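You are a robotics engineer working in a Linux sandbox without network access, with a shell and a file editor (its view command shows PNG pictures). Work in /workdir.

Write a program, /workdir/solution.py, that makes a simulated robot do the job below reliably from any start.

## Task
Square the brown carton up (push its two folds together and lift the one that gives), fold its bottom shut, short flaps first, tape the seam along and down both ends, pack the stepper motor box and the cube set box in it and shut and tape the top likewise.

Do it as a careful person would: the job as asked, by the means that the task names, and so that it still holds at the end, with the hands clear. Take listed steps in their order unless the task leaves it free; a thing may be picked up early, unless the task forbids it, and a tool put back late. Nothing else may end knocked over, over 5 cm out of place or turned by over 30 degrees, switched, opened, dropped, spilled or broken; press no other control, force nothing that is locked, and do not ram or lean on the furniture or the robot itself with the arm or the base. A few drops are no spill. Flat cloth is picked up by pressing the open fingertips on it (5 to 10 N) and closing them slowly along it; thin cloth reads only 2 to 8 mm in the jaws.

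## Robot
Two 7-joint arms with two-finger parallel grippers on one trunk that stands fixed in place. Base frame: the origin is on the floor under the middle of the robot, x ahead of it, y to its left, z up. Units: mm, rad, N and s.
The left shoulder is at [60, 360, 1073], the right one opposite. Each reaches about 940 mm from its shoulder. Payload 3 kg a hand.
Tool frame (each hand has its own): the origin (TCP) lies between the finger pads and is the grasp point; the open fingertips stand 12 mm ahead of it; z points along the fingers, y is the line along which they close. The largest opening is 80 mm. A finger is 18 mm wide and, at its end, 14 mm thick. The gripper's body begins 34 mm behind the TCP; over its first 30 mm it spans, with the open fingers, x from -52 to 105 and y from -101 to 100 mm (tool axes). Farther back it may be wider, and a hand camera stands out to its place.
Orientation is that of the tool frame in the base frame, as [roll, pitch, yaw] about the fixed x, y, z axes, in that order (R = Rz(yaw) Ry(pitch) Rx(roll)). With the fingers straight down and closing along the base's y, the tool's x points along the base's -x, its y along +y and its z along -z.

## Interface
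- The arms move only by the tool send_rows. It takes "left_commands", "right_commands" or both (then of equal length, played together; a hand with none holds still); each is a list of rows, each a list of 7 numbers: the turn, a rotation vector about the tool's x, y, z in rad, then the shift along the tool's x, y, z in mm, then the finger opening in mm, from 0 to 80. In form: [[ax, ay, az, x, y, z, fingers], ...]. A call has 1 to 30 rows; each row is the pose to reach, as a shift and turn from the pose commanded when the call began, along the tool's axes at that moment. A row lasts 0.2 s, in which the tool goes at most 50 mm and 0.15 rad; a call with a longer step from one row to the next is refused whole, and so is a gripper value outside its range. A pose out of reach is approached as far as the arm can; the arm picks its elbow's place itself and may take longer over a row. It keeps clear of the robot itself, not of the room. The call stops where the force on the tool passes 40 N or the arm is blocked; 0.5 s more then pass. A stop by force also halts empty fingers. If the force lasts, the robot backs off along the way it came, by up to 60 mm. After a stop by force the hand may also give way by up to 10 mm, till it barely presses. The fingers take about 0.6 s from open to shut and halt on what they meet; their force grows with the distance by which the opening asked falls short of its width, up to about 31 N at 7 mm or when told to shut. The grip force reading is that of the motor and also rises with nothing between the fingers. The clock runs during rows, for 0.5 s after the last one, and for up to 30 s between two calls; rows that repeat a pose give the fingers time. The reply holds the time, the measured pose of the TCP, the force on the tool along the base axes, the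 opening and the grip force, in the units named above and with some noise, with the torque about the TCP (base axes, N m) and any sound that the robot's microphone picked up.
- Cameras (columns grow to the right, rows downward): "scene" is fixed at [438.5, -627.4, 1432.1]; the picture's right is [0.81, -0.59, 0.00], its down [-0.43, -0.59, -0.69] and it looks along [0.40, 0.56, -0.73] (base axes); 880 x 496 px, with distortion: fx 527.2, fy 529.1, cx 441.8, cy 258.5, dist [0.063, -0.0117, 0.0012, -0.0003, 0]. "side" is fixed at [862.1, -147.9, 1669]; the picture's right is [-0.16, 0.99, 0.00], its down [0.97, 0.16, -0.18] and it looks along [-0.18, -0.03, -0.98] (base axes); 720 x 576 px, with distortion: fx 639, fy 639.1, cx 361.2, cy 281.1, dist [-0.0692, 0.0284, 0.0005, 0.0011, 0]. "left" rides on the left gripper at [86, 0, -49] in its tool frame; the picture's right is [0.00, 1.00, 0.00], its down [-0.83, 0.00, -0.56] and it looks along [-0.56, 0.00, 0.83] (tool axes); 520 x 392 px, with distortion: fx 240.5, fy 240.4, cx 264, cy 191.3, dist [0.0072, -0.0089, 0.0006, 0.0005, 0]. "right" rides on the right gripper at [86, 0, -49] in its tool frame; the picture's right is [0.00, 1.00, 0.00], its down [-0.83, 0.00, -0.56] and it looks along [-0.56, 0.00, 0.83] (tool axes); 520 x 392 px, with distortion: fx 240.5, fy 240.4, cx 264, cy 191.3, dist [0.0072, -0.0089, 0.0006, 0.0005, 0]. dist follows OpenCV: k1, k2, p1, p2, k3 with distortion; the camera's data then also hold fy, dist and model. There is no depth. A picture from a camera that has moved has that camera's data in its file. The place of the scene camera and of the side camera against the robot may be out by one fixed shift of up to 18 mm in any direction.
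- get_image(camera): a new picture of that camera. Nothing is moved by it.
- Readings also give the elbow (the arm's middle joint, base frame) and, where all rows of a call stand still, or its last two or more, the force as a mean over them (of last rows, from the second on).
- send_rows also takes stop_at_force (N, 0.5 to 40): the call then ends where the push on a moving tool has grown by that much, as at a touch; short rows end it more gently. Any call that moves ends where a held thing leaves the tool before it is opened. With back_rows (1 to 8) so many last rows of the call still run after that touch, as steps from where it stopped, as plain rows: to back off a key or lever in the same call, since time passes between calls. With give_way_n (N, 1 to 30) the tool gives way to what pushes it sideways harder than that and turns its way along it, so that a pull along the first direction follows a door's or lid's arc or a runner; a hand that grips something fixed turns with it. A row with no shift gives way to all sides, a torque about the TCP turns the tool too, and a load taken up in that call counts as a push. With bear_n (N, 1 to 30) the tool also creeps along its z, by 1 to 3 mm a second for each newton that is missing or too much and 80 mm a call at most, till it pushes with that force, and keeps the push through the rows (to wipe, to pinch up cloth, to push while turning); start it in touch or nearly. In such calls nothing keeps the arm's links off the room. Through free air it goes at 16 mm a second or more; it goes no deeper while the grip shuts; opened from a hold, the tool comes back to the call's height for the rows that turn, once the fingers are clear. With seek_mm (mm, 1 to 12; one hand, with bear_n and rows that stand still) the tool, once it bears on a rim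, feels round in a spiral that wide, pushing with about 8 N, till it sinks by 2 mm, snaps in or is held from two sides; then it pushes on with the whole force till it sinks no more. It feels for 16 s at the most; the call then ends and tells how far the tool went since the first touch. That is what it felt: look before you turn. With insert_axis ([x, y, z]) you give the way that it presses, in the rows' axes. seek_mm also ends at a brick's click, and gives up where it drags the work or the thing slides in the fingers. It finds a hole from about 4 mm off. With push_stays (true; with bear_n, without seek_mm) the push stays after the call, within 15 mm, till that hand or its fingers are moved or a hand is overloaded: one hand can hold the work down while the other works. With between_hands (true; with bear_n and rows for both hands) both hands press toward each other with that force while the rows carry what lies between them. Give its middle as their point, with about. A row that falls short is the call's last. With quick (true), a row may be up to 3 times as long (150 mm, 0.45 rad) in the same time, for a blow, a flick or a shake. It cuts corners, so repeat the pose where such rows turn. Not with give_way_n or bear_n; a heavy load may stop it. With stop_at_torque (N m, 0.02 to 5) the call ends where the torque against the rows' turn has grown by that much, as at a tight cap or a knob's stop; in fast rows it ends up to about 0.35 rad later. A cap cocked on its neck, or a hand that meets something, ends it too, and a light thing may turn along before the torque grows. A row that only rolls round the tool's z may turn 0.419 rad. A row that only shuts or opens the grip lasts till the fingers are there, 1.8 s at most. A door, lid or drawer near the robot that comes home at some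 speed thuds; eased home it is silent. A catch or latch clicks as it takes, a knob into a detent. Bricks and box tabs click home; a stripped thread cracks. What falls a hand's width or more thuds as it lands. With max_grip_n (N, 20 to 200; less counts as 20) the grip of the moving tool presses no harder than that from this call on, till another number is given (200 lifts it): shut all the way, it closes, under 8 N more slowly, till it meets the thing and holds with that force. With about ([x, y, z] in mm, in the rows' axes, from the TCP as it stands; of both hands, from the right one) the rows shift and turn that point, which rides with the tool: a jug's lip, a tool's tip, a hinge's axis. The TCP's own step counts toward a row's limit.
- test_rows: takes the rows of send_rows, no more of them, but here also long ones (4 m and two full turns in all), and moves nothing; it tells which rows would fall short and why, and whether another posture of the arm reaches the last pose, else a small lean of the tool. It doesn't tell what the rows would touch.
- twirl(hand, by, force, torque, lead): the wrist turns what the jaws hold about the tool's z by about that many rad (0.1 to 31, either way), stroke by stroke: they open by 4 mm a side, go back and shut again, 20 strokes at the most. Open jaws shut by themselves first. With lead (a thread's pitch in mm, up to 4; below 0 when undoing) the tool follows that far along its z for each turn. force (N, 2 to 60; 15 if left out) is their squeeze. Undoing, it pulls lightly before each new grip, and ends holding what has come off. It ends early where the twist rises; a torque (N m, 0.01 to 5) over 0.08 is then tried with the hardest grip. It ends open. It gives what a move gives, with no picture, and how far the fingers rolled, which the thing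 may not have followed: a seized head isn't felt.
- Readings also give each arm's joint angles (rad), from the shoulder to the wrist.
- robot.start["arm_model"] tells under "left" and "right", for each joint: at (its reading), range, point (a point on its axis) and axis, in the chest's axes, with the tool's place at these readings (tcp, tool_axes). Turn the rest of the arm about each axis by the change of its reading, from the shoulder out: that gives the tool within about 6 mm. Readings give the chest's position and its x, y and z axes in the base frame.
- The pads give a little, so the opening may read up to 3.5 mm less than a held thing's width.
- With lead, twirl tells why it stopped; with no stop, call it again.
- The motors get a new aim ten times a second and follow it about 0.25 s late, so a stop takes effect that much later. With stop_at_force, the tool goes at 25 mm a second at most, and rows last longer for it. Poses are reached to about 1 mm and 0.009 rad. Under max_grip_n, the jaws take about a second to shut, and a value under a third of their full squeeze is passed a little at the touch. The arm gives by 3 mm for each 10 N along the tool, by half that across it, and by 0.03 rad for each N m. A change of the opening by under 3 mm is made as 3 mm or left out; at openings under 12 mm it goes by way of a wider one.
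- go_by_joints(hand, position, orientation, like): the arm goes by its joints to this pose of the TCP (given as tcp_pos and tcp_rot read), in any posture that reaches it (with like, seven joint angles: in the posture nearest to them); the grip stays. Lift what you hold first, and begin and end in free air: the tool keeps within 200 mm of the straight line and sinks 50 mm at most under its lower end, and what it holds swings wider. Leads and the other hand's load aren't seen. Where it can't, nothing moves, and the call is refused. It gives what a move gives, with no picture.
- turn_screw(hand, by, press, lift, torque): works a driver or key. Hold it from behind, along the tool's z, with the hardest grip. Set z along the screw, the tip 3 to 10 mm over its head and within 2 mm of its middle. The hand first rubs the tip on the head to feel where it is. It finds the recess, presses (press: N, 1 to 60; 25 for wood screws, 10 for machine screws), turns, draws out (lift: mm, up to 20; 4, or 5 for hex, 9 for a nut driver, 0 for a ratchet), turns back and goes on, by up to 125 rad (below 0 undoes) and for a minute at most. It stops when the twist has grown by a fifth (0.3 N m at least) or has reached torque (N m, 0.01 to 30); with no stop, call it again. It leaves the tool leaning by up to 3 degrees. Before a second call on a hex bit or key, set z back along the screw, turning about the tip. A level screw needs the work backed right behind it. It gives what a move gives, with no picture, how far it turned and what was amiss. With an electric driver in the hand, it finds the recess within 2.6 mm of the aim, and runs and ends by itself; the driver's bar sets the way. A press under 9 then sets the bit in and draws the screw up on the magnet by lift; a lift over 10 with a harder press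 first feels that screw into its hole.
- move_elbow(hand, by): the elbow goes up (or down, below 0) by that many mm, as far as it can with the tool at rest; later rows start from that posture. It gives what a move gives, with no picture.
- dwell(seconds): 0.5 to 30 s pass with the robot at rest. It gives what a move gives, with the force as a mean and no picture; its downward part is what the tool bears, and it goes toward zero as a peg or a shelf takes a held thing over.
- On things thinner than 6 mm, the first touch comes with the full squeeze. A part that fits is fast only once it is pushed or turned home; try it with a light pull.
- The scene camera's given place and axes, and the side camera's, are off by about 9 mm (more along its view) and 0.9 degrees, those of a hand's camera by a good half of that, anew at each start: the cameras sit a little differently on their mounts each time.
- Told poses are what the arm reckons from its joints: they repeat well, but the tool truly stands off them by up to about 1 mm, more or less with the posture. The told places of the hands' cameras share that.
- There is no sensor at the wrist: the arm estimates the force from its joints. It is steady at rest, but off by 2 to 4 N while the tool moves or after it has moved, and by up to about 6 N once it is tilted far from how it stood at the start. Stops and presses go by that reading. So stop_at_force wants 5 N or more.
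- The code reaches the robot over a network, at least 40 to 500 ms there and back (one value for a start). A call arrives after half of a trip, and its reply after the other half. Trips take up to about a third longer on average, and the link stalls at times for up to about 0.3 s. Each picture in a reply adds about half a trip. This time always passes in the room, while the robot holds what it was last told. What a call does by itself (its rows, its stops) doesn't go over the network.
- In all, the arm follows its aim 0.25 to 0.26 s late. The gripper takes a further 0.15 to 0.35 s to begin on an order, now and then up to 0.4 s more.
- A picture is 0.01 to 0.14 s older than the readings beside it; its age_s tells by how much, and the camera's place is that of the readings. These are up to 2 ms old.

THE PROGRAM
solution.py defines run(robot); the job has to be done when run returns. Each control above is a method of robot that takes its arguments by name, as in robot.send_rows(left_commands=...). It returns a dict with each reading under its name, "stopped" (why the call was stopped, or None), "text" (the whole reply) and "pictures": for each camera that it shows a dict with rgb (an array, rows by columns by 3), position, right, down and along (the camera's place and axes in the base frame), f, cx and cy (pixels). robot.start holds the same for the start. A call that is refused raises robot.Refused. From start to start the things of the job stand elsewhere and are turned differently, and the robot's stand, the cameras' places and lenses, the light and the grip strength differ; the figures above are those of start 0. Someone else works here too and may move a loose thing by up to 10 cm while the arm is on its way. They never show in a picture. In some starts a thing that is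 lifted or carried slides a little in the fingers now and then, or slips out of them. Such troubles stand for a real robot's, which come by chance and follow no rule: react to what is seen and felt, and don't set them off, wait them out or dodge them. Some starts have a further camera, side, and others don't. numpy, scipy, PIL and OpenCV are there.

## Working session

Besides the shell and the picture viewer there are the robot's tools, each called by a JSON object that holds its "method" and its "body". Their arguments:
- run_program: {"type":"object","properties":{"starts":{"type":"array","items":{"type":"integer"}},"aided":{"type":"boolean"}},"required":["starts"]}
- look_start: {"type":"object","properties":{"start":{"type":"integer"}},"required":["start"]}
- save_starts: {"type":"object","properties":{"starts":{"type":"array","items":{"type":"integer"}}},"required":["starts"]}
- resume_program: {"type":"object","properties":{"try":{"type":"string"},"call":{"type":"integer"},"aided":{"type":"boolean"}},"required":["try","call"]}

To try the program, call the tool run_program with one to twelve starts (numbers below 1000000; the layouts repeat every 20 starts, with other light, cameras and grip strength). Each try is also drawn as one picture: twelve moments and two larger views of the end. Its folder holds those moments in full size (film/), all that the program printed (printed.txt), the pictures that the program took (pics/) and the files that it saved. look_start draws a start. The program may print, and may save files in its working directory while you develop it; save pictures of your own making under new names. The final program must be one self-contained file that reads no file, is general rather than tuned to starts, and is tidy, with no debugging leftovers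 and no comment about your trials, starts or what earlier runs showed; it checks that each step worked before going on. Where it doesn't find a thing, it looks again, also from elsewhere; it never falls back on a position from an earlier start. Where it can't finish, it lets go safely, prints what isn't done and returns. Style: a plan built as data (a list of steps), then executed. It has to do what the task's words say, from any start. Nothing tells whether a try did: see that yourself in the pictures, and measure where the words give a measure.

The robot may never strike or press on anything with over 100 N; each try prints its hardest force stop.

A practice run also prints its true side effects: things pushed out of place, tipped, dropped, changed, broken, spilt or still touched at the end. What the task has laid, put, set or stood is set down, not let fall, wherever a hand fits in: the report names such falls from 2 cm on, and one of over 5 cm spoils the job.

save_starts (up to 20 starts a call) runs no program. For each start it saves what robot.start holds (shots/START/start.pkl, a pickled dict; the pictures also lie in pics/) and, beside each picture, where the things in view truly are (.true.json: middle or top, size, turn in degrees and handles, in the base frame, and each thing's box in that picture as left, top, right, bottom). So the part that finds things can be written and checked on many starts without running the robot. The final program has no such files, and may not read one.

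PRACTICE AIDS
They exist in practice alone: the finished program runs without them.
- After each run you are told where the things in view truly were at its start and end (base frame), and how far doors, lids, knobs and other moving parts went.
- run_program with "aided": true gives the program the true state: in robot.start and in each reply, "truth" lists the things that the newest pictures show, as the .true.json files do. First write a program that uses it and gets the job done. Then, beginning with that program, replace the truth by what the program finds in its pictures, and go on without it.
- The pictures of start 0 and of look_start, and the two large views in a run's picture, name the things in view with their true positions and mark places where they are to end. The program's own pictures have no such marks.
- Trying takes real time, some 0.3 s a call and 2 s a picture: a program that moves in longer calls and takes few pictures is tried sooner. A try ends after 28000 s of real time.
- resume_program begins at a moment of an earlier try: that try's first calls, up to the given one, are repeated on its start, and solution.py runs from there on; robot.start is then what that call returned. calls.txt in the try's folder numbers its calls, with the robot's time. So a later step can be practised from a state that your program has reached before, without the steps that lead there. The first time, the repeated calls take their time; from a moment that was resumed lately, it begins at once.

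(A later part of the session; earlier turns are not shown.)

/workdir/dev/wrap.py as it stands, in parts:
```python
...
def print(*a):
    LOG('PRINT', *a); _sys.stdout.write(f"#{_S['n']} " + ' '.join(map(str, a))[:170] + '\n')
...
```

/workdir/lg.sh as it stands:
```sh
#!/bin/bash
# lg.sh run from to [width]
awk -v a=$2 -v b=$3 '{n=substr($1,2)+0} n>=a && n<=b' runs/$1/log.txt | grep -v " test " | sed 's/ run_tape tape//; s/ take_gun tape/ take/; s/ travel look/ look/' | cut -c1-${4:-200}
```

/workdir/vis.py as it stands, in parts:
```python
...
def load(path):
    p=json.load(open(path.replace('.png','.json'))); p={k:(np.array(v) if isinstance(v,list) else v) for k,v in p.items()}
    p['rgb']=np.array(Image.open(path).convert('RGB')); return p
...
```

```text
truly, at the start (base frame, mm): stepper motor box middle [889.0, 99.0, 765.0], turned 68.0 degrees; brown carton inside top [755.0, -138.0, 813.0], turned 119.0 degrees; cube set box middle [817.0, 210.0, 755.0], turned -45.0 degrees; brown carton left top flap middle [668.0, -221.0, 748.0], turned to 0.0 degrees (shut 90.0, open 0.0); brown carton front top flap middle [650.0, -197.0, 742.0], turned to 0.0 degrees (shut 90.0, open 0.0); brown carton left wall middle [735.0, -184.0, 748.0], turned to 2.0 degrees (shut 90.0, open 0.0); red tape gun middle [760.0, -493.0, 769.0], turned 22.0 degrees; brown carton back top flap middle [581.0, -75.0, 751.0], turned to 0.0 degrees (shut 90.0, open 0.0); brown carton left bottom flap middle [803.0, -146.0, 748.0], turned to 0.0 degrees (shut 90.0, open 0.0); brown carton front bottom flap middle [792.0, -118.0, 742.0], turned to 0.0 degrees (shut 90.0, open 0.0); brown carton right top flap middle [570.0, -47.0, 744.0], turned to -0.0 degrees (shut 90.0, open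 0.0); brown carton back wall middle [652.0, -35.0, 751.0], turned to 178.0 degrees (shut 90.0, open 0.0); brown carton right wall middle [638.0, -9.0, 744.0], turned to 2.0 degrees (shut 90.0, open 0.0); brown carton back bottom flap middle [723.0, 4.0, 751.0], turned to 0.0 degrees (shut 90.0, open 0.0)
truly, at the end (base frame, mm): brown carton middle [691.0, 9.0, 787.0], turned -13.0 degrees; stepper motor box middle [644.0, -58.0, 772.0], turned 167.0 degrees; brown carton inside top [674.0, -61.0, 748.0], turned -13.0 degrees; cube set box middle [718.0, -75.0, 762.0], turned 167.0 degrees; brown carton back top flap middle [672.0, -97.0, 833.0], turned to 90.1 degrees (shut 90.0, open 0.0); brown carton back wall middle [664.0, -132.0, 787.0], turned to 92.7 degrees (shut 90.0, open 0.0); brown carton left top flap middle [613.0, -45.0, 829.0], turned to 90.0 degrees (shut 90.0, open 0.0); red tape gun middle [762.0, -494.0, 769.0], turned 23.0 degrees; brown carton left wall middle [578.0, -39.0, 787.0], turned to 87.3 degrees (shut 90.0, open 0.0); brown carton right top flap middle [742.0, -78.0, 829.0], turned to 90.0 degrees (shut 90.0, open 0.0)
truly, parts that move: brown carton left top flap turns from 90 (shut) to 0 (open) degrees: 0 at the start, 0 to 113.8 on the way, 90 at the end; brown carton front top flap turns from 90 (shut) to 0 (open) degrees: 0 at the start, -62.6 to 90.3 on the way, 90.3 at the end; brown carton left wall turns from 90 (shut) to 0 (open) degrees: 2 at the start, 2 to 135 on the way, 87.3 at the end; brown carton back top flap turns from 90 (shut) to 0 (open) degrees: 0 at the start, -70.5 to 91.3 on the way, 90.1 at the end; brown carton left bottom flap turns from 90 (shut) to 0 (open) degrees: 0 at the start, 0 to 155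 on the way, 89.7 at the end; brown carton front bottom flap turns from 90 (shut) to 0 (open) degrees: 0 at the start, -54.1 to 90.4 on the way, 90 at the end; brown carton right top flap turns from 90 (shut) to 0 (open) degrees: -0 at the start, -0 to 126.1 on the way, 90 at the end; brown carton back wall turns from 90 (shut) to 0 (open) degrees: 178 at the start, 45 to 178 on the way, 92.7 at the end
#323 Trouble (pack the stepper motor box): stopped in row 4 (left hand): the held thing left the tool.
#500 The carton is packed, shut and taped.

start 49: the program ran to its end; ended at 881 s after 359 calls; force stops 0; side effects: kit gun on the floor; picture: runs/050_start49/film.png
truly, at the start (base frame, mm): brown carton middle [685.0, -207.0, 742.0], turned -76.0 degrees; stepper motor box middle [628.0, -1.0, 765.0], turned 151.0 degrees; brown carton inside top [646.0, -216.0, 813.0], turned -76.0 degrees; cube set box middle [816.0, 277.0, 755.0], turned -24.0 degrees; brown carton back bottom flap middle [639.0, -362.0, 751.0], turned to 0.0 degrees (shut 90.0, open 0.0); brown carton front bottom flap middle [606.0, -226.0, 742.0], turned to 0.0 degrees (shut 90.0, open 0.0); brown carton left bottom flap middle [602.0, -196.0, 748.0], turned to 0.0 degrees (shut 90.0, open 0.0); brown carton back wall middle [718.0, -343.0, 751.0], turned to 178.0 degrees (shut 90.0, open 0.0); brown carton right bottom flap middle [650.0, -390.0, 744.0], turned to -0.0 degrees (shut 90.0, open 0.0); brown carton left wall middle [677.0, -177.0, 748.0], turned to 2.0 degrees (shut 90.0, open 0.0); brown carton back top flap middle [797.0, -323.0, 751.0], turned to 0.0 degrees (shut 90.0, open 0.0); brown carton left top flap middle [753.0, -159.0, 748.0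], turned to 0.0 degrees (shut 90.0, open 0.0); brown carton front top flap middle [764.0, -187.0, 742.0], turned to 0.0 degrees (shut 90.0, open 0.0); red tape gun middle [809.0, -494.0, 769.0], turned 12.0 degrees
truly, at the end (base frame, mm): brown carton middle [714.0, -3.0, 856.0], turned 165.0 degrees; stepper motor box middle [795.0, 351.0, 765.0], turned 180.0 degrees; brown carton inside top [696.0, -73.0, 896.0], turned 165.0 degrees; cube set box middle [594.0, 352.0, 755.0], turned 180.0 degrees; brown carton back wall middle [671.0, -141.0, 856.0], turned to 92.8 degrees (shut 90.0, open 0.0); brown carton back bottom flap middle [680.0, -106.0, 902.0], turned to 90.4 degrees (shut 90.0, open 0.0); brown carton right bottom flap middle [628.0, -57.0, 895.0], turned to 95.4 degrees (shut 90.0, open 0.0); brown carton right wall middle [594.0, -46.0, 856.0], turned to 87.2 degrees (shut 90.0, open 0.0); brown carton back top flap middle [671.0, -140.0, 775.0], turned to 0.7 degrees (shut 90.0, open 0.0); brown carton left bottom flap middle [757.0, -87.0, 897.0], turned to 91.5 degrees (shut 90.0, open 0.0); brown carton front bottom flap middle [705.0, -38.0, 902.0], turned to 90.4 degrees (shut 90.0, open 0.0); brown carton right top flap middle [594.0, -46.0, 779.0], turned to 0.0 degrees (shut 90.0, open 0.0)
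truly, parts that move: brown carton back bottom flap turns from 90 (shut) to 0 (open) degrees: 0 at the start, -50.9 to 90.5 on the way, 90.4 at the end; brown carton front bottom flap turns from 90 (shut) to 0 (open) degrees: 0 at the start, -52.7 to 90.4 on the way, 90.4 at the end; brown carton left bottom flap turns from 90 (shut) to 0 (open) degrees: 0 at the start, 0 to 151.3 on the way, 91.5 at the end; brown carton back wall turns from 90 (shut) to 0 (open) degrees: 178 at the start, 45 to 178 on the way, 92.8 at the end; brown carton right bottom flap turns from 90 (shut) to 0 (open) degrees: -0 at the start, -0 to 157.7 on the way, 95.4 at the end; brown carton left wall turns from 90 (shut) to 0 (open) degrees: 2 at the start, 2 to 135 on the way, 87.2 at the end; brown carton back top flap turns from 90 (shut) to 0 (open) degrees: 0 at the start, -1.3 to 1.2 on the way, 0.7 at the end; brown carton left top flap turns from 90 (shut) to 0 (open) degrees: 0 at the start, 0 to 0 on the way, 0 at the end
#213 Trouble (tape the bottom): a pose is out of reach.
#216 Trouble (taking the gun away): a pose is out of reach.
#241 Trouble (ready the gun for the bottom): the tape gun is not to be seen.
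#264 Trouble (ready the gun for the bottom): the tape gun is not to be seen.
#287 Trouble (ready the gun for the bottom): the tape gun is not to be seen.
#310 Trouble (ready the gun for the bottom): the tape gun is not to be seen.
#333 Trouble (ready the gun for the bottom): the tape gun is not to be seen.
#356 Trouble (ready the gun for the bottom): the tape gun is not to be seen.
#359 Not done: ready the gun for the bottom; tape the bottom; leave the gun in its place; check the bottom tape; turn the carton over; spread the long top flaps; pack the step

start 50: the program ran to its end; ended at 1028 s after 509 calls; force stops 0; side effects: none; picture: runs/050_start50/film.png
truly, at the start (base frame, mm): brown carton middle [744.0, -113.0, 742.0], turned -119.0 degrees; stepper motor box middle [759.0, 201.0, 765.0], turned 37.0 degrees; brown carton inside top [710.0, -93.0, 813.0], turned -119.0 degrees; cube set box middle [782.0, 96.0, 755.0], turned 37.0 degrees; brown carton right bottom flap middle [594.0, -223.0, 744.0], turned to -0.0 degrees (shut 90.0, open 0.0); brown carton back bottom flap middle [605.0, -195.0, 751.0], turned to 0.0 degrees (shut 90.0, open 0.0); brown carton right wall middle [661.0, -261.0, 744.0], turned to 2.0 degrees (shut 90.0, open 0.0); brown carton back wall middle [676.0, -235.0, 751.0], turned to 178.0 degrees (shut 90.0, open 0.0); brown carton right top flap middle [729.0, -299.0, 744.0], turned to -0.0 degrees (shut 90.0, open 0.0); brown carton back top flap middle [747.0, -274.0, 751.0], turned to 0.0 degrees (shut 90.0, open 0.0); brown carton front bottom flap middle [673.0, -73.0, 742.0], turned to 0.0 degrees (shut 90.0, open 0.0); brown carton left bottom flap middle [692.0, -49.0, 748.0], turned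 to 0.0 degrees (shut 90.0, open 0.0); brown carton left wall middle [759.0, -86.0, 748.0], turned to 2.0 degrees (shut 90.0, open 0.0); brown carton front top flap middle [815.0, -152.0, 742.0], turned to 0.0 degrees (shut 90.0, open 0.0); brown carton left top flap middle [827.0, -124.0, 748.0], turned to 0.0 degrees (shut 90.0, open 0.0)
truly, at the end (base frame, mm): brown carton middle [700.0, 1.0, 787.0], turned -14.0 degrees; stepper motor box middle [647.0, -67.0, 772.0], turned 167.0 degrees; brown carton inside top [683.0, -69.0, 748.0], turned -14.0 degrees; cube set box middle [722.0, -89.0, 762.0], turned -13.0 degrees; brown carton back top flap middle [680.0, -105.0, 833.0], turned to 90.1 degrees (shut 90.0, open 0.0); brown carton back wall middle [671.0, -140.0, 787.0], turned to 92.4 degrees (shut 90.0, open 0.0); brown carton left top flap middle [621.0, -53.0, 829.0], turned to 90.0 degrees (shut 90.0, open 0.0); brown carton left wall middle [586.0, -46.0, 787.0], turned to 87.6 degrees (shut 90.0, open 0.0); brown carton right top flap middle [749.0, -87.0, 829.0], turned to 90.0 degrees (shut 90.0, open 0.0)
truly, parts that move: brown carton right bottom flap turns from 90 (shut) to 0 (open) degrees: -0 at the start, -0 to 157.8 on the way, 89.7 at the end; brown carton back bottom flap turns from 90 (shut) to 0 (open) degrees: 0 at the start, -52.5 to 90.6 on the way, 90 at the end; brown carton right wall turns from 90 (shut) to 0 (open) degrees: 2 at the start, 2 to 135 on the way, 87.6 at the end; brown carton back wall turns from 90 (shut) to 0 (open) degrees: 178 at the start, 45 to 178 on the way, 92.4 at the end; brown carton right top flap turns from 90 (shut) to 0 (open) degrees: -0 at the start, -0 to 124 on the way, 90 at the end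; brown carton back top flap turns from 90 (shut) to 0 (open) degrees: 0 at the start, -72.7 to 91.3 on the way, 90.1 at the end; brown carton front bottom flap turns from 90 (shut) to 0 (open) degrees: 0 at the start, -51.2 to 90.5 on the way, 90 at the end; brown carton left bottom flap turns from 90 (shut) to 0 (open) degrees: 0 at the start, 0 to 155.2 on the way, 89.7 at the end
#53 Trouble (move the boxes out of the way): the cube set box is not where it was.
#509 The carton is packed, shut and taped.

start 51: the program ran to its end; ended at 1008 s after 480 calls; force stops 0; side effects: none; picture: runs/050_start51/film.png
truly, at the start (base frame, mm): brown carton middle [728.0, -37.0, 742.0], turned -101.0 degrees; stepper motor box middle [777.0, 125.0, 765.0], turned 148.0 degrees; brown carton inside top [689.0, -29.0, 813.0], turned -101.0 degrees; cube set box middle [738.0, 232.0, 755.0], turned -112.0 degrees; brown carton right bottom flap middle [619.0, -189.0, 744.0], turned to -0.0 degrees (shut 90.0, open 0.0); brown carton back bottom flap middle [621.0, -158.0, 751.0], turned to 0.0 degrees (shut 90.0, open 0.0); brown carton right wall middle [695.0, -204.0, 744.0], turned to 2.0 degrees (shut 90.0, open 0.0); brown carton back wall middle [701.0, -174.0, 751.0], turned to 178.0 degrees (shut 90.0, open 0.0); brown carton right top flap middle [771.0, -219.0, 744.0], turned to -0.0 degrees (shut 90.0, open 0.0); red tape gun middle [739.0, -426.0, 769.0], turned 11.0 degrees; brown carton back top flap middle [780.0, -190.0, 751.0], turned to 0.0 degrees (shut 90.0, open 0.0); brown carton front bottom flap middle [648.0, -21.0, 742.0], turned to 0.0 degrees (shut 90.0, open 0.0); brown carton left bottom flap middle [658.0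, 8.0, 748.0], turned to 0.0 degrees (shut 90.0, open 0.0); brown carton left wall middle [734.0, -8.0, 748.0], turned to 2.0 degrees (shut 90.0, open 0.0); brown carton front top flap middle [808.0, -53.0, 742.0], turned to 0.0 degrees (shut 90.0, open 0.0); brown carton left top flap middle [810.0, -23.0, 748.0], turned to 0.0 degrees (shut 90.0, open 0.0)
truly, at the end (base frame, mm): brown carton middle [699.0, 8.0, 787.0], turned -14.0 degrees; stepper motor box middle [645.0, -60.0, 772.0], turned 166.0 degrees; brown carton inside top [682.0, -62.0, 748.0], turned -14.0 degrees; cube set box middle [723.0, -79.0, 762.0], turned 166.0 degrees; brown carton back top flap middle [678.0, -99.0, 833.0], turned to 90.1 degrees (shut 90.0, open 0.0); brown carton back wall middle [670.0, -133.0, 787.0], turned to 92.3 degrees (shut 90.0, open 0.0); red tape gun middle [741.0, -427.0, 769.0], turned 11.0 degrees; brown carton left top flap middle [620.0, -46.0, 829.0], turned to 90.0 degrees (shut 90.0, open 0.0); brown carton left wall middle [585.0, -39.0, 787.0], turned to 87.7 degrees (shut 90.0, open 0.0)
truly, parts that move: brown carton right bottom flap turns from 90 (shut) to 0 (open) degrees: -0 at the start, -0 to 157.7 on the way, 89.7 at the end; brown carton back bottom flap turns from 90 (shut) to 0 (open) degrees: 0 at the start, -54.8 to 90.5 on the way, 90 at the end; brown carton right wall turns from 90 (shut) to 0 (open) degrees: 2 at the start, 2 to 135 on the way, 87.7 at the end; brown carton back wall turns from 90 (shut) to 0 (open) degrees: 178 at the start, 45 to 178 on the way, 92.3 at the end; brown carton right top flap turns from 90 (shut) to 0 (open) degrees: -0 at the start, -0 to 120.4 on the way, 90 at the end; brown carton back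 top flap turns from 90 (shut) to 0 (open) degrees: 0 at the start, -73.9 to 91.2 on the way, 90.1 at the end; brown carton front bottom flap turns from 90 (shut) to 0 (open) degrees: 0 at the start, -52.1 to 90.5 on the way, 90 at the end; brown carton left bottom flap turns from 90 (shut) to 0 (open) degrees: 0 at the start, 0 to 154.9 on the way, 89.7 at the end
#480 The carton is packed, shut and taped.

start 52: the program ran to its end; ended at 1019 s after 497 calls; force stops 0; side effects: none; picture: runs/050_start52/film.png
truly, at the start (base frame, mm): brown carton middle [686.0, -71.0, 742.0], turned -63.0 degrees; stepper motor box middle [896.0, -38.0, 765.0], turned -93.0 degrees; brown carton inside top [650.0, -89.0, 813.0], turned -63.0 degrees; cube set box middle [822.0, 106.0, 755.0], turned 92.0 degrees; brown carton back bottom flap middle [677.0, -233.0, 751.0], turned to 0.0 degrees (shut 90.0, open 0.0); brown carton right bottom flap middle [694.0, -258.0, 744.0], turned to -0.0 degrees (shut 90.0, open 0.0); brown carton back wall middle [749.0, -196.0, 751.0], turned to 178.0 degrees (shut 90.0, open 0.0); brown carton left wall middle [672.0, -44.0, 748.0], turned to 2.0 degrees (shut 90.0, open 0.0); brown carton left top flap middle [741.0, -9.0, 748.0], turned to 0.0 degrees (shut 90.0, open 0.0); brown carton left bottom flap middle [603.0, -80.0, 748.0], turned to 0.0 degrees (shut 90.0, open 0.0); brown carton front bottom flap middle [613.0, -108.0, 742.0], turned to 0.0 degrees (shut 90.0, open 0.0); brown carton front top flap middle [758.0, -34.0, 742.0], turned to 0.0 degrees (shut 90.0, open 0.0); brown carton back top flap middle [822.0, -159.0, 751.0], turned to 0.0 degrees (shut 90.0, open 0.0); red tape gun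 middle [807.0, -503.0, 769.0], turned 3.0 degrees
truly, at the end (base frame, mm): brown carton middle [702.0, 8.0, 787.0], turned -14.0 degrees; stepper motor box middle [648.0, -55.0, 772.0], turned 166.0 degrees; brown carton inside top [685.0, -61.0, 748.0], turned -14.0 degrees; cube set box middle [724.0, -80.0, 762.0], turned 161.0 degrees; brown carton back top flap middle [680.0, -97.0, 833.0], turned to 90.1 degrees (shut 90.0, open 0.0); brown carton back wall middle [671.0, -132.0, 787.0], turned to 91.5 degrees (shut 90.0, open 0.0); brown carton left top flap middle [622.0, -45.0, 829.0], turned to 90.0 degrees (shut 90.0, open 0.0); brown carton left wall middle [588.0, -37.0, 787.0], turned to 88.5 degrees (shut 90.0, open 0.0)
truly, parts that move: brown carton back bottom flap turns from 90 (shut) to 0 (open) degrees: 0 at the start, -55 to 90.6 on the way, 90 at the end; brown carton right bottom flap turns from 90 (shut) to 0 (open) degrees: -0 at the start, -0 to 157.4 on the way, 89.7 at the end; brown carton back wall turns from 90 (shut) to 0 (open) degrees: 178 at the start, 45 to 178 on the way, 91.5 at the end; brown carton left wall turns from 90 (shut) to 0 (open) degrees: 2 at the start, 2 to 135 on the way, 88.5 at the end; brown carton left top flap turns from 90 (shut) to 0 (open) degrees: 0 at the start, 0 to 115.7 on the way, 90 at the end; brown carton left bottom flap turns from 90 (shut) to 0 (open) degrees: 0 at the start, 0 to 156 on the way, 89.7 at the end; brown carton front bottom flap turns from 90 (shut) to 0 (open) degrees: 0 at the start, -54.1 to 90.6 on the way, 90 at the end; brown carton front top flap turns from 90 (shut) to 0 (open) degrees: 0 at the start, -66.7 to 90.3 on the way, 90.3 at the end
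#497 The carton is packed, shut and taped.
```

```bash
cd /workdir; ./lg.sh 050_start49 168 222 330 | cut -c1-330; python - <<'EOF'
import json
d=json.load(open('/workdir/runs/050_start49/log.json'))
print(d.keys())
j=d.get('joints')
for n in range(184,218):
    if str(n) in j: print(n,j[str(n)][1])
EOF
```

```text
#168 425s go_b ease withdraw withdraw l[500,360,1080] e[-0.1,0.3,0.4] F[-1,0,-1] o80.0 r[500,-360,1080] e[-0.2,0.2,-0.5] F[0,1,-1] o80.0 T[0.07,0.13,0.28] 
#168 STEP 8 ready the gun for the bottom
#170 428s  look see_gun ready_gun l[500,360,1080] e[0,0.5,0.4] F[-0,0,-2] o80.0 r[689,-486,968] e[0.1,0,0.5] F[1,1,-0] o80.0 T[0.03,0.17,0.38] 
#171 pic right look see_gun ready_gun  
#171 = find_gun T[808.9,-494,769.3] y12.3 z0.0 0.4s
#173 431s  travel rest let_go withdraw withdraw l[500,360,1080] e[0,0.4,0.4] F[-1,0,-0] o80.0 T[-0.05,-0.22,0.15] r[689,-486,979] e[-0.1,0,-0.2] F[1,1,-1] o80.0 
#174 434s  travel rest let_go withdraw withdraw l[500,360,1080] e[-0.2,0.3,0.4] F[0,2,-1] o80.0 T[-0.18,-0.16,0.13] r[500,-360,1080] e[-0.1,-0.2,0] F[1,2,0] o80.0 
#175 435s go_b ease withdraw withdraw l[500,360,1080] e[-0.1,0.5,0.4] F[1,2,-1] o80.0 T[-0.17,-0.16,0.14] r[500,-360,1080] e[0,-0.2,0.1] F[1,2,0] o80.0 
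#176 436s go_b ease withdraw withdraw l[500,360,1080] e[-0.1,0.5,0.4] F[1,2,-1] o80.0 T[-0.15,-0.16,0.15] r[500,-360,1080] e[-0.1,-0.2,0] F[0,2,0] o80.0 
#176 STEP 9 tape the bottom
#177 440s  travel come_to_carton tape l[623,-54,992] e[0,-0.3,0] F[-1,1,-1] o46.0 T[-0.26,-0.09,-0.02] 
#178 pic left come_to_carton tape  
#178 = carton_shift 0.87 0.1s
#179 444s  tape l[622,-55,931] e[-0.3,-1.3,3.9] F[1,1,4] o45.8 T[-0.41,0.11,0] 
#180 446s  tape l[623,-54,919] e[-0.1,-0.4,5.3] F[-0,1,7] o45.1 T[-0.45,-0.08,-0.01] 
#181 450s  travel grip_gun take r[749,-525,878] e[-0.1,-0.3,0.3] F[-0,0,-0] o60.0 
#182 pic right grip_gun take  
#182 = refit_gun (T[808.9,-494.4,769.3] y12.2 z0.0 0.87) 0.0s
#183 452s  grip_gun take r[760,-522,814] e[0.1,0.1,0.9] F[1,1,1] o60.0 
#184 455s  grip_gun take l[623,-54,919] e[0.2,-0.8,4.7] F[-2,3,6] o45.3 T[-0.5,-0.04,-0.11] r[768,-521,770] e[0.3,-0.2,0.3] F[0,0,1] o60.0 
#185 457s  jaws grip_gun take r[767,-521,770] e[-0.2,-0.1,0.6] F[1,0,2] o22.1 
#186 pic right take  
#186 = held_handle T[0,0,0] y0.0 z-10.3 0.0s
#187 465s  take r[692,-334,956] e[-0.4,0.1,0.6] F[1,-2,-6] o21.9 T[0.46,0.03,0.26] 
#188 468s  take r[704,-272,965] e[-0.4,-0.5,0.5] F[1,-1,-6] o21.9 T[0.43,0.07,0.18] 
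#189 pic right check_hold  
#189 = held_handle T[0,0,-0] y0.0 z-18.2 0.0s
#190 472s  l[623,-53,918] e[0.4,-0.1,4.6] F[-3,3,6] o45.5 T[-0.56,-0.17,-0.09] r[855,-117,1040] e[0,-1.2,-0.1] F[1,-1,-5] o21.9 T[0.36,0.19,0.51] 
#191 pic right check_hold press  
#191 = held_handle T[0,0,-0] y0.0 z-17.8 0.0s
#192 475s  go press r[846,-114,1039] e[-0.2,0.2,-1] F[2,-0,-5] o21.9 T[0.39,0.12,0.37] 
#192 = go [126.2,-50,0] off [0.2,-1.1] grip 24.3
#193 477s  go press l[623,-53,918] e[0.4,-0.1,4.6] F[-3,3,6] o45.5 T[-0.57,-0.15,-0.11] r[836,-111,1039] e[0.1,-0.5,-0.3] F[2,-1,-4] o21.9 T[0.52,0.05,0.44] 
#193 = go [115.2,-50,0] off [1,-0.4] grip 24.1
#194 478s  go press l[623,-53,918] e[0.4,-0.1,4.6] F[-3,3,6] o45.5 T[-0.55,-0.15,-0.13] r[832,-111,1039] e[0.5,-0.9,-0.6] F[5,-2,-4] o22.1 T[0.31,-0.52,0.45] 
#194 = go [111.2,-50,0] off [3.9,-1.1] grip 23.7
#195 480s  go press l[623,-53,918] e[0.4,-0.1,4.6] F[-3,3,6] o45.5 T[-0.56,-0.15,-0.12] r[830,-111,1040] e[1.6,-1.9,0.4] F[6,-2,-5] o22.1 T[0.48,-0.59,0.33] 
#195 = go [107.2,-50,0] off [6.5,-0.3] grip 23.9
#196 481s  go press l[623,-53,918] e[0.3,-0.1,4.6] F[-3,3,6] o45.5 T[-0.54,-0.17,-0.1] r[828,-110,1040] e[1.8,-1.6,0] F[6,-3,-5] o22.3 T[0.55,-0.62,0.31] 
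#196 = go [105.1,-50,0] off [6.9,-0.8] grip 24.1
#197 483s  go press l[623,-53,918] e[0.3,-0.1,4.6] F[-3,3,6] o45.5 T[-0.54,-0.17,-0.11] r[826,-109,1040] e[1.5,-1.5,0.6] F[7,-3,-5] o22.3 T[0.53,-0.76,0.41] 
#197 = go [103.5,-50,0] off [6.3,-0.1] grip 23.3
#198 485s  go press l[623,-53,918] e[0.3,-0.1,4.6] F[-3,4,6] o45.5 T[-0.56,-0.17,-0.12] r[824,-108,1040] e[2,-1.3,0.1] F[7,-3,-5] o22.5 T[0.31,-0.63,0.52] 
#198 = go [101.1,-50,0] off [6.9,-0.7] grip 23.8
#199 486s  go press l[623,-53,918] e[0.3,-0.1,4.6] F[-4,3,6] o45.5 T[-0.54,-0.18,-0.08] r[822,-108,1040] e[1.4,-1.2,0.3] F[7,-3,-6] o22.8 T[0.48,-0.68,0.35] 
#199 = go [99.5,-50,0] off [6.2,-0.4] grip 24.2
#200 488s  go press l[623,-53,918] e[0.3,-0.1,4.6] F[-3,3,6] o45.5 T[-0.54,-0.17,-0.09] r[819,-107,1040] e[1.1,-1.3,0.4] F[7,-2,-6] o23.0 T[0.15,-0.81,0.55] 
#200 = go [97,-50,0] off [6.4,-0.4] grip 23.8
#201 490s  go press l[623,-53,918] e[0.2,-0.1,4.6] F[-3,3,6] o45.5 T[-0.52,-0.15,-0.1] r[820,-108,1064] e[1.5,-1.4,0.5] F[5,-2,-7] o23.0 T[0.22,-0.68,0.3] heard: rip 
#201 = go [97,-26,0] off [5.8,-0.2] grip 23.8
#202 493s  go press l[623,-53,918] e[0.2,-0.1,4.6] F[-2,5,6] o45.5 T[-0.62,-0.05,-0.14] r[819,-107,1086] e[1.1,-1,-0.4] F[6,-2,-6] o23.0 T[0.18,-0.54,0.29] heard: rip 
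#202 = go [97,-3,0] off [5.6,-1.1] grip 24.2
#203 497s  go l[623,-54,918] e[0.2,-0.2,4.6] F[-2,4,5] o45.5 T[-0.6,-0.06,-0.13] r[818,-106,1112] e[0.3,0.3,0.5] F[2,-1,-7] o22.1 T[0.6,0.14,0.43] 
#203 = go [96.7,22,0] off [-0,0.5] grip 23.6
#204 pic right check_hold press  
#204 = held_handle T[0,0,-0] y0.0 z-17.9 0.0s
#205 499s  go press l[623,-54,918] e[0.2,-0.3,4.6] F[-2,4,6] o45.5 T[-0.6,-0.07,-0.11] r[800,-101,1117] e[-0.3,-0.1,0.3] F[3,-1,-5] o22.1 T[0.43,0.04,0.65] 
#205 = go [95.2,24.6,5] off [-0.2,0.3] grip 23.8
#206 501s  go press r[800,-102,1106] e[-0.2,-0.4,0.9] F[2,-1,0] o22.1 T[0.47,0.12,0.55] heard: rip 
#206 = go [95.2,13.6,5] off [-0.1,0.9] grip 24.1
#207 503s  go press r[800,-102,1106] e[-0.5,-0.5,3.8] F[2,-1,5] o22.1 T[0.48,0.12,0.56] 
#207 = go [95.2,10.5,5] off [-0.1,3.8] grip 23.5
#208 508s  go r[702,-75,1107] e[0.3,-0.1,3.9] F[4,-2,3] o22.1 T[0.67,-0.12,0.6] heard: rip, rip, rip 
#208 = go [10,10.5,10] off [1.3,3.9] grip 24.0
#209 511s  l[616,-41,956] e[-0.1,-0.1,-0.4] F[-0,1,-4] o46.0 T[-0.24,-0.16,-0.05] 
#210 516s  l[707,-15,925] e[-0.4,-0.1,-0.2] F[1,2,-1] o80.0 T[-0.39,-0.06,-0.06] 
#211 519s  l[707,-15,918] e[-0.3,0.1,9.2] F[-3,5,16] o79.8 T[-0.54,0.15,-0.01] 
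#212 526s  go l[707,-15,918] e[-0.2,-0.1,9.2] F[-3,4,16] o79.8 T[-0.55,0.16,0] r[573,-40,1111] e[-0.2,-0.2,0.3] F[2,-1,-5] o21.9 T[0.65,0.02,0.4] heard: rip, rip, rip 
#212 = go [-123.2,17.6,10] off [-0.2,0.3] grip 24.1
#213 534s  go l[707,-16,918] e[-0.1,-0.2,9.2] F[-2,4,16] o79.8 T[-0.54,0.15,0] r[392,8,964] e[2.4,-1.8,8.7] F[1,-1,-4] o21.9 T[0.54,0.36,0.65] right hand out of reach, approached as far as the arm can: row 28 (row 28: joint 5 at its end (1 is at the shoulder); short by 10.0 mm and 0.052 rad) 
#213 PRINT Trouble (tape the bottom): a pose is out of reach.
#214 535s  travel rest take_gun_away withdraw withd l[707,-15,998] e[-0.2,0.2,-0.5] F[1,2,-2] o80.0 T[-0.6,0.04,-0.19] 
#215 540s  travel rest take_gun_away withdraw withd l[500,360,1080] e[-0,-0,-0.3] F[-0,0,-0] o80.0 T[-0.32,0.03,-0.05] 
#216 544s  take_gun_away withdraw withdraw r[374,13,1026] e[-175.8,151.6,-121.2] F[1,-2,-5] o22.1 T[0.53,0.09,0.42] right hand out of reach, approached as far as the arm can: row 7 (row 7: joint 5 at its end (1 is at the shoulder); short by 9.0 mm and 0.0 rad) 
#216 PRINT Trouble (taking the gun away): a pose is out of reach.
#217 547s  jaws let_go withdraw withdraw l[500,360,1080] e[0.1,0.2,-0.4] F[-1,-0,-3] o80.0 T[-0.21,-0.15,0.15] r[374,13,1026] e[0,0.1,-0.2] F[-0,-1,-2] o43.0 T[0.7,0.16,0.4] heard: snap 
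#218 550s  travel rest let_go withdraw withdraw l[500,360,1080] e[0.1,0.1,-0.4] F[-1,2,-2] o80.0 T[-0.32,-0.11,0.23] r[374,13,1082] e[0.5,0.5,0.4] F[0,-1,-5] o43.2 T[0.75,0.25,0.26] 
#219 555s  travel rest let_go withdraw withdraw l[500,360,1080] e[0,0.1,-0.3] F[1,1,-0] o80.0 T[-0.17,-0.03,0.23] r[499,-359,1082] e[-0.6,1,2.3] F[-0,0,-0] o80.0 heard: thud, thud, thud 
#220 558s go_b ease withdraw withdraw l[500,360,1080] e[0.1,0.1,-0.2] F[-2,1,-2] o80.0 r[499,-358,1082] e[-0.6,1.5,2.4] F[-1,0,-1] o80.0 
#221 560s go_b ease withdraw withdraw l[500,360,1080] e[0,0,-0.2] F[-1,1,-1] o80.0 T[-0.23,0.06,-0.09] r[500,-360,1080] e[0.1,0.2,0] F[-0,0,0] o80.0 
#221 STEP 8 ready the gun for the bottom
dict_keys(['states', 'pics', 'finds', 'joints'])
184 [-0.209, 0.902, -0.023, 1.548, 0.178, 0.541, -0.583]
185 [-0.209, 0.902, -0.023, 1.55, 0.178, 0.541, -0.583]
187 [-0.489, 0.452, 0.337, 1.951, 1.162, 1.04, 0.347]
188 [-0.506, 0.567, 0.407, 1.908, 1.396, 1.206, 0.73]
190 [-0.106, 0.867, 0.384, 1.194, 1.162, 0.951, 1.255]
192 [-0.119, 0.838, 0.398, 1.25, 1.187, 0.937, 1.222]
193 [-0.129, 0.799, 0.408, 1.312, 1.21, 0.923, 1.196]
194 [-0.133, 0.782, 0.412, 1.34, 1.218, 0.906, 1.173]
195 [-0.138, 0.771, 0.417, 1.358, 1.229, 0.901, 1.157]
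196 [-0.138, 0.766, 0.419, 1.368, 1.232, 0.897, 1.152]
197 [-0.14, 0.759, 0.421, 1.379, 1.236, 0.895, 1.148]
198 [-0.141, 0.754, 0.422, 1.388, 1.241, 0.892, 1.143]
199 [-0.143, 0.747, 0.426, 1.398, 1.244, 0.89, 1.14]
200 [-0.147, 0.738, 0.429, 1.412, 1.251, 0.888, 1.129]
201 [-0.145, 0.709, 0.424, 1.405, 1.236, 0.901, 1.178]
202 [-0.143, 0.681, 0.422, 1.398, 1.223, 0.909, 1.216]
203 [-0.141, 0.656, 0.419, 1.381, 1.206, 0.934, 1.286]
205 [-0.159, 0.579, 0.443, 1.489, 1.258, 0.885, 1.159]
206 [-0.161, 0.593, 0.445, 1.494, 1.269, 0.88, 1.138]
207 [-0.162, 0.592, 0.447, 1.496, 1.271, 0.88, 1.134]
208 [-0.216, 0.309, 0.534, 1.89, 1.518, 0.808, 0.864]
209 [-0.218, 0.307, 0.534, 1.894, 1.524, 0.813, 0.859]
210 [-0.216, 0.309, 0.534, 1.892, 1.522, 0.812, 0.86]
211 [-0.216, 0.309, 0.534, 1.892, 1.524, 0.81, 0.859]
212 [-0.192, -0.045, 0.595, 2.271, 1.798, 0.84, 0.763]
213 [0.897, 0.003, -0.152, 2.786, 2.861, 1.204, -1.395]
214 [0.897, 0.002, -0.152, 2.784, 2.861, 1.203, -1.393]
215 [0.895, 0.002, -0.152, 2.784, 2.859, 1.203, -1.393]
216 [1.93, -0.557, -1.237, 2.777, 2.852, 0.871, -1.84]
217 [1.929, -0.553, -1.234, 2.775, 2.854, 0.866, -1.836]
```

```bash
cd /workdir && cat > tmp/j5.py <<'EOF'
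import json,glob,re,sys
for d in sorted(glob.glob('runs/05*_start*')+glob.glob('runs/044_start*')):
    try: J=json.load(open(d+'/log.json'))['joints']
    except: continue
    L=open(d+'/log.txt').read().split('\n'); C=H=None; H0=None; rec=[]
    for l in L:
        if '= find_carton C' in l: C=l.split('find_carton ')[1][:24]
        if 'held_handle' in l and 'T[' in l: H=l.split(' z')[-1].split()[0]
        m=re.match(r'#(\d+) = go \[(\S+),(\S+),(\S+)\]',l)
        if m and float(m[4])==88: rec.append(J[m[1]][1])
        if (m and float(m[4])==55) or 'joint 5 at its end' in l and ' go ' in l:
            if rec: print(d[5:],C,H,'first',rec[0],'max5',max(r[4] for r in rec),'last',rec[-1][:5])
            else: print(d[5:],C,H,'FAIL')
            rec=[]
EOF
python tmp/j5.py; sed -n 1,60p dev/dry2.py
```

```text
044_start1 C[693.4,-78.5] y-14.8 w8 -12.0 first [-0.152, 0.059, 0.812, 2.786, 2.663, 1.264, -1.426] max5 2.663 last [-0.173, 0.405, 0.705, 2.693, 2.51]
044_start1 C[681.3,-59.2] y-14.4 w9 -10.0 first [-0.044, 0.401, 0.653, 2.698, 2.557, 1.33, -1.672] max5 2.557 last [-0.019, 0.667, 0.529, 2.569, 2.416]
044_start10 C[692.2,-78.1] y-15.1 w8 -10.6 first [-0.202, 0.08, 0.855, 2.779, 2.637, 1.265, -1.438] max5 2.637 last [-0.213, 0.433, 0.731, 2.677, 2.478]
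044_start10 C[681.2,-62.4] y-14.2 w9 -10.0 first [-0.068, 0.415, 0.663, 2.707, 2.553, 1.342, -1.691] max5 2.553 last [-0.038, 0.677, 0.536, 2.578, 2.414]
044_start13 C[690.4,-78] y-13.9 w89. -13.2 first [-0.145, 0.049, 0.812, 2.805, 2.691, 1.274, -1.442] max5 2.691 last [-0.171, 0.403, 0.698, 2.704, 2.522]
044_start13 C[680.3,-61.9] y-13.5 w9 -10.3 first [-0.044, 0.398, 0.634, 2.714, 2.534, 1.347, -1.665] max5 2.534 last [0.0, 0.653, 0.501, 2.59, 2.416]
044_start14 C[693.5,-73.5] y-15.7 w8 -19.6 first [2.452, -0.3, -1.772, 2.766, 2.841, 1.173, -1.728] max5 2.841 last [2.508, -0.829, -2.053, 2.655, 2.592]
044_start15 C[690.6,-84.8] y-14.6 w8 -10.1 first [-0.333, 0.065, 0.96, 2.8, 2.597, 1.276, -1.422] max5 2.597 last [-0.323, 0.456, 0.803, 2.686, 2.417]
044_start15 C[685,-70] y-14.2 w93.4  -10.3 first [0.41, 0.316, 0.22, 2.726, 2.602, 1.438, -1.539] max5 2.602 last [0.396, 0.564, 0.168, 2.611, 2.52]
044_start16 C[688,-64.6] y-15.0 w88. -15.5 first [-0.079, 0.068, 0.819, 2.777, 2.82, 1.243, -1.482] max5 2.82 last [-0.12, 0.419, 0.721, 2.686, 2.651]
044_start16 C[678.5,-63.3] y-15.4 w9 -10.7 first [-0.009, 0.401, 0.634, 2.704, 2.597, 1.347, -1.679] max5 2.597 last [0.033, 0.653, 0.501, 2.583, 2.473]
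044_start17 C[681.8,-74.9] y-14.7 w8 -11.3 first [-0.278, 0.072, 0.942, 2.798, 2.63, 1.272, -1.436] max5 2.63 last [-0.271, 0.456, 0.787, 2.686, 2.456]
044_start17 C[682,-62.4] y-14.2 w92. -13.3 first [-0.106, 0.431, 0.703, 2.704, 2.574, 1.33, -1.71] max5 2.574 last [-0.049, 0.681, 0.552, 2.58, 2.443]
044_start18 C[677.9,-71.7] y-13.8 w8 -16.9 first [-0.138, 0.014, 0.892, 2.836, 2.854, 1.274, -1.466] max5 2.854 last [-0.134, 0.387, 0.724, 2.745, 2.655]
044_start18 C[685.2,-69.7] y-14.1 w9 -17.6 first [0.503, 0.298, 0.197, 2.758, 2.796, 1.456, -1.557] max5 2.796 last [0.489, 0.553, 0.15, 2.648, 2.723]
044_start19 C[684.9,-70.2] y-14.4 w8 -16.4 first [0.314, 0.023, 0.429, 2.806, 2.833, 1.255, -1.447] max5 2.833 last [0.323, 0.297, 0.33, 2.731, 2.73]
044_start19 C[686,-70.3] y-13.3 w87. -16.1 first [-0.108, 0.026, 0.82, 2.817, 2.772, 1.267, -1.44] max5 2.772 last [-0.147, 0.389, 0.712, 2.721, 2.601]
044_start19 C[677.4,-63.2] y-14.9 w9 -16.5 first [0.03, 0.384, 0.648, 2.74, 2.761, 1.393, -1.71] max5 2.761 last [0.075, 0.644, 0.504, 2.623, 2.627]
044_start3 C[690.2,-78] y-14.8 w89. -10.2 first [-0.147, 0.075, 0.787, 2.78, 2.597, 1.274, -1.421] max5 2.597 last [-0.159, 0.41, 0.677, 2.676, 2.454]
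044_start3 C[680.5,-62.8] y-14.3 w9 -10.7 first [-0.035, 0.403, 0.63, 2.704, 2.536, 1.347, -1.67] max5 2.536 last [0.007, 0.658, 0.497, 2.576, 2.412]
044_start9 C[692.5,-70.4] y-15.2 w8 -15.1 first [-0.258, 0.089, 0.967, 2.772, 2.773, 1.236, -1.487] max5 2.773 last [-0.237, 0.457, 0.805, 2.679, 2.606]
044_start9 C[681.8,-62.1] y-14.5 w9 -15.1 first [-0.079, 0.422, 0.709, 2.719, 2.676, 1.356, -1.737] max5 2.676 last [-0.019, 0.677, 0.553, 2.601, 2.545]
050_start40 C[684.9,-68.3] y-14.3 w8 -10.1 first [0.19, 0.054, 0.487, 2.784, 2.637, 1.279, -1.41] max5 2.637 last [0.168, 0.339, 0.41, 2.691, 2.532]
050_start40 C[683.1,-59.4] y-15.7 w9 -11.1 first [-0.052, 0.431, 0.679, 2.679, 2.601, 1.321, -1.703] max5 2.601 last [-0.023, 0.689, 0.55, 2.553, 2.459]
050_start41 C[684.6,-70.8] y-14.2 w8 -10.5 first [0.281, 0.042, 0.394, 2.793, 2.646, 1.283, -1.401] max5 2.646 last [0.255, 0.312, 0.335, 2.71, 2.557]
050_start41 C[678.9,-64.1] y-15.5 w9 -12.0 first [-0.035, 0.403, 0.674, 2.714, 2.658, 1.351, -1.703] max5 2.658 last [0.017, 0.661, 0.527, 2.597, 2.52]
050_start43 C[683.9,-73.5] y-14.3 w8 -9.4 first [-0.105, 0.049, 0.771, 2.798, 2.627, 1.276, -1.412] max5 2.627 last [-0.148, 0.401, 0.677, 2.69, 2.457]
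050_start43 C[676.2,-57.9] y-11.3 w9 -10.0 first [-0.056, 0.384, 0.613, 2.724, 2.445, 1.353, -1.639] max5 2.445 last [-0.016, 0.644, 0.485, 2.595, 2.335]
050_start44 C[689.4,-81.6] y-14.8 w8 -10.3 first [-0.412, 0.093, 1.045, 2.791, 2.608, 1.262, -1.456] max5 2.608 last [-0.36, 0.483, 0.843, 2.677, 2.421]
050_start44 C[682.4,-60.4] y-13.9 w9 -9.9 first [-0.183, 0.457, 0.756, 2.695, 2.512, 1.302, -1.724] max5 2.512 last [-0.11, 0.709, 0.592, 2.567, 2.382]
050_start45 C[684.4,-71.6] y-14.8 w9 -17.0 first [2.51, -0.124, -1.784, 2.803, 2.845, 1.225, -1.566] max5 2.845 last [2.527, -0.761, -2.066, 2.683, 2.531]
050_start45 C[680.4,-66.6] y-15.0 w9 -16.4 first [-0.007, 0.391, 0.672, 2.737, 2.763, 1.382, -1.723] max5 2.763 last [0.045, 0.649, 0.522, 2.627, 2.613]
050_start46 C[688.3,-83] y-14.2 w88. -10.4 first [-0.188, 0.052, 0.817, 2.805, 2.592, 1.286, -1.41] max5 2.592 last [-0.209, 0.41, 0.705, 2.695, 2.44]
050_start46 C[681.2,-62] y-14.3 w93. -10.2 first [-0.045, 0.408, 0.646, 2.705, 2.559, 1.344, -1.679] max5 2.559 last [-0.021, 0.668, 0.525, 2.576, 2.417]
050_start47 C[688.9,-82.1] y-15.3 w8 -10.1 first [-0.18, 0.059, 0.831, 2.793, 2.632, 1.274, -1.428] max5 2.632 last [-0.211, 0.421, 0.723, 2.681, 2.461]
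050_start47 C[682.3,-61.4] y-15.8 w9 -10.4 first [-0.054, 0.428, 0.677, 2.684, 2.595, 1.33, -1.698] max5 2.595 last [0.0, 0.677, 0.536, 2.567, 2.477]
050_start48 C[689,-77.6] y-14.6 w88. -11.4 first [-0.169, 0.072, 0.815, 2.784, 2.604, 1.269, -1.421] max5 2.606 last [-0.18, 0.414, 0.703, 2.69, 2.489]
050_start48 C[677.1,-61.6] y-13.2 w9 -10.5 first [-0.049, 0.398, 0.635, 2.714, 2.515, 1.34, -1.662] max5 2.515 last [-0.028, 0.665, 0.52, 2.592, 2.396]
050_start49 C[692.1,-72.1] y-15.1 w8 -17.9 FAIL
050_start50 C[689.4,-76.6] y-15.0 w8 -9.6 first [-0.185, 0.07, 0.841, 2.782, 2.628, 1.267, -1.424] max5 2.628 last [-0.222, 0.428, 0.745, 2.681, 2.464]
050_start50 C[685.1,-70.5] y-14.0 w9 -9.8 first [0.307, 0.321, 0.304, 2.728, 2.571, 1.426, -1.557] max5 2.571 last [0.337, 0.567, 0.215, 2.615, 2.498]
050_start51 C[684.3,-70.6] y-14.4 w8 -11.0 first [0.258, 0.054, 0.421, 2.787, 2.649, 1.281, -1.408] max5 2.649 last [0.234, 0.33, 0.354, 2.698, 2.555]
050_start51 C[682.6,-63] y-13.8 w92. -10.7 first [-0.162, 0.445, 0.73, 2.697, 2.506, 1.304, -1.71] max5 2.506 last [-0.096, 0.698, 0.572, 2.573, 2.381]
050_start52 C[685,-77.7] y-14.4 w89. -9.1 first [-0.321, 0.077, 0.967, 2.796, 2.608, 1.269, -1.435] max5 2.608 last [-0.305, 0.469, 0.801, 2.684, 2.424]
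050_start52 C[685.2,-61.1] y-14.3 w9 -9.9 first [-0.15, 0.456, 0.724, 2.679, 2.508, 1.297, -1.71] max5 2.508 last [-0.087, 0.703, 0.571, 2.557, 2.379]
"""kinematic dry run of the final program with oracle perception: dry2.py start..."""
import sys,os,glob,json,copy
args=[a for a in sys.argv[1:] if a!='-v']; VERB='-v' in sys.argv
src=open('/workdir/dry.py').read().split("if __name__")[0]; D={}; exec(src,D); import numpy as np, pickle
LAY=json.load(open('/workdir/dev/layouts.json'))
class Fake(D['Fake']):
    def rep(s):
        r=super().rep(); r['time']=s.n
        return r
    def send_rows(s,**k):
        k.pop('stop_at_force',None); f=sys._getframe(1); names=[]
        while f: names.append(f.f_code.co_name); f=f.f_back
        import io,contextlib; b=io.StringIO()
        with contextlib.redirect_stdout(b): r=super().send_rows(**k)
        if b.getvalue(): print(' '.join(n for n in names[1:5] if n not in('move','carry_out','run','<module>','follow')),b.getvalue()[:210].rstrip())
        for h in D['HANDS']:
            if r[h+'_opening']==0: r[h+'_opening']=s.width(names)
        if 'slide_flat_carton' in names and r['right_tcp_pos'][2]<758: r['right_contact_force']=[0,0,14]
        if 'roll_carton' in names and np.linalg.norm(np.subtract(r['left_tcp_pos'],r['right_tcp_pos']))<185: r['left_contact_force']=[0,20,0]
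        if 'feel_bench' in names:
            for h in D['HANDS']: r[h+'_tcp_pos'][2]=max(r[h+'_tcp_pos'][2],752)
        if 'run_tape' in names: r['text']='heard: snap'
        return r
    def width(s,names): return 3 if 'stand' in names else s.gw if 'grip_gun' in names else 21.8 if any('tape' in n or 'gun' in n for n in names) else s.w
    def test_rows(s,**k):
        q=dict(s.q); n=len(next(iter(k.values()))); cur=dict(s.T)
        for i in range(n):
            for h in D['HANDS']:
                if h+'_commands' not in k: continue
                r=k[h+'_commands'][i]; T=s.T[h]@D['pose'](r[3:6],D['Rot'].from_rotvec(r[:3]).as_matrix())
                for t in (.33,.67,1): q[h],ok=D['ARM'][h].solve(D['blend'](cur[h],T,t),q[h],pull=.3)
                cur[h]=T
                if not ok: return {'text':'no'}
            if D['armgap'](q['left'],q['right'])[0]<15: return {'text':'no'}
        return {'text':'every row is in reach'}
    def go_by_joints(s,**k): return super().go_by_joints(**k)
for k in args:
    print('=== layout',k); g={}; exec(''.join(open(f).read() for f in sorted(glob.glob('/workdir/fin/*.py'))),g); L=LAY[k]
    f=Fake(pickle.load(open(f'/workdir/shots/{k}/start.pkl','rb')),VERB); f.w=52; J={}
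    class V:
        def __init__(s,*a): s.camera=None
    g['View']=V; g['bench_tint']=lambda *a:0
    c=np.array(L['C'][:2])+70*g['heading'](L['C'][2])[:2]; flat=g['Carton'](740.,*c,L['C'][2])
    g['find_flat_carton']=lambda *a:flat; g['calibrate']=lambda *a:flat; g['bench_edges']=lambda *a:(L['xe'],L['yL'])
    g['find_carton']=lambda v,e:e; g['tape_shown']=lambda *a:[1,1,1]; g['carton_shift']=g['overlap']=lambda *a:0
    def fb(name,v,level,where):
        job=J['job']
        return job.boxes.get(name) or g['Box'](740.,*L['S' if 'step' in name else 'Q'],g['BOX_SIZE'][name])
    
    if 'SPOS' in os.environ: L['S']=list(map(float,os.environ['SPOS'].split(',')))
    g['find_box']=fb; g['refit_box']=lambda n,b,v:(b,1); G0=g['pose']([*L['G'][:2],769],g['turn'](g['Z'],L['G'][2])); g['find_gun']=lambda *a:G0 if J['job'].gun is None else J['job'].gun
    INS={}; bi=g['box_inside']
    def box_inside(job,name):
        job.look({'left': g['orbit'](g['carry'](job.carton.mouth(), -60 * g['Z']), job.carton.yaw + 40, 83, 280)}); r=name in INS; INS[name]=1; return r
    g['box_inside']=box_inside
    g['refit_gun']=lambda gun,v:(gun,1); DR=float(os.environ.get('DROOP',0)); g['held_handle']=lambda v:g['pose'](0,g['turn'](g['Y'],0 if sys._getframe(1).f_code.co_name=='take_gun' else DR))
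    def press(s,way,lag,*pts):
        w=np.array([*way,0]); d=12 if way[0]<0 else 5; s.go(pts[0]-11*w,step=10); s.go(*[p+d*w for p in pts]); return d
    g['Roller'].press=press
    if 'DROP' in os.environ:
```

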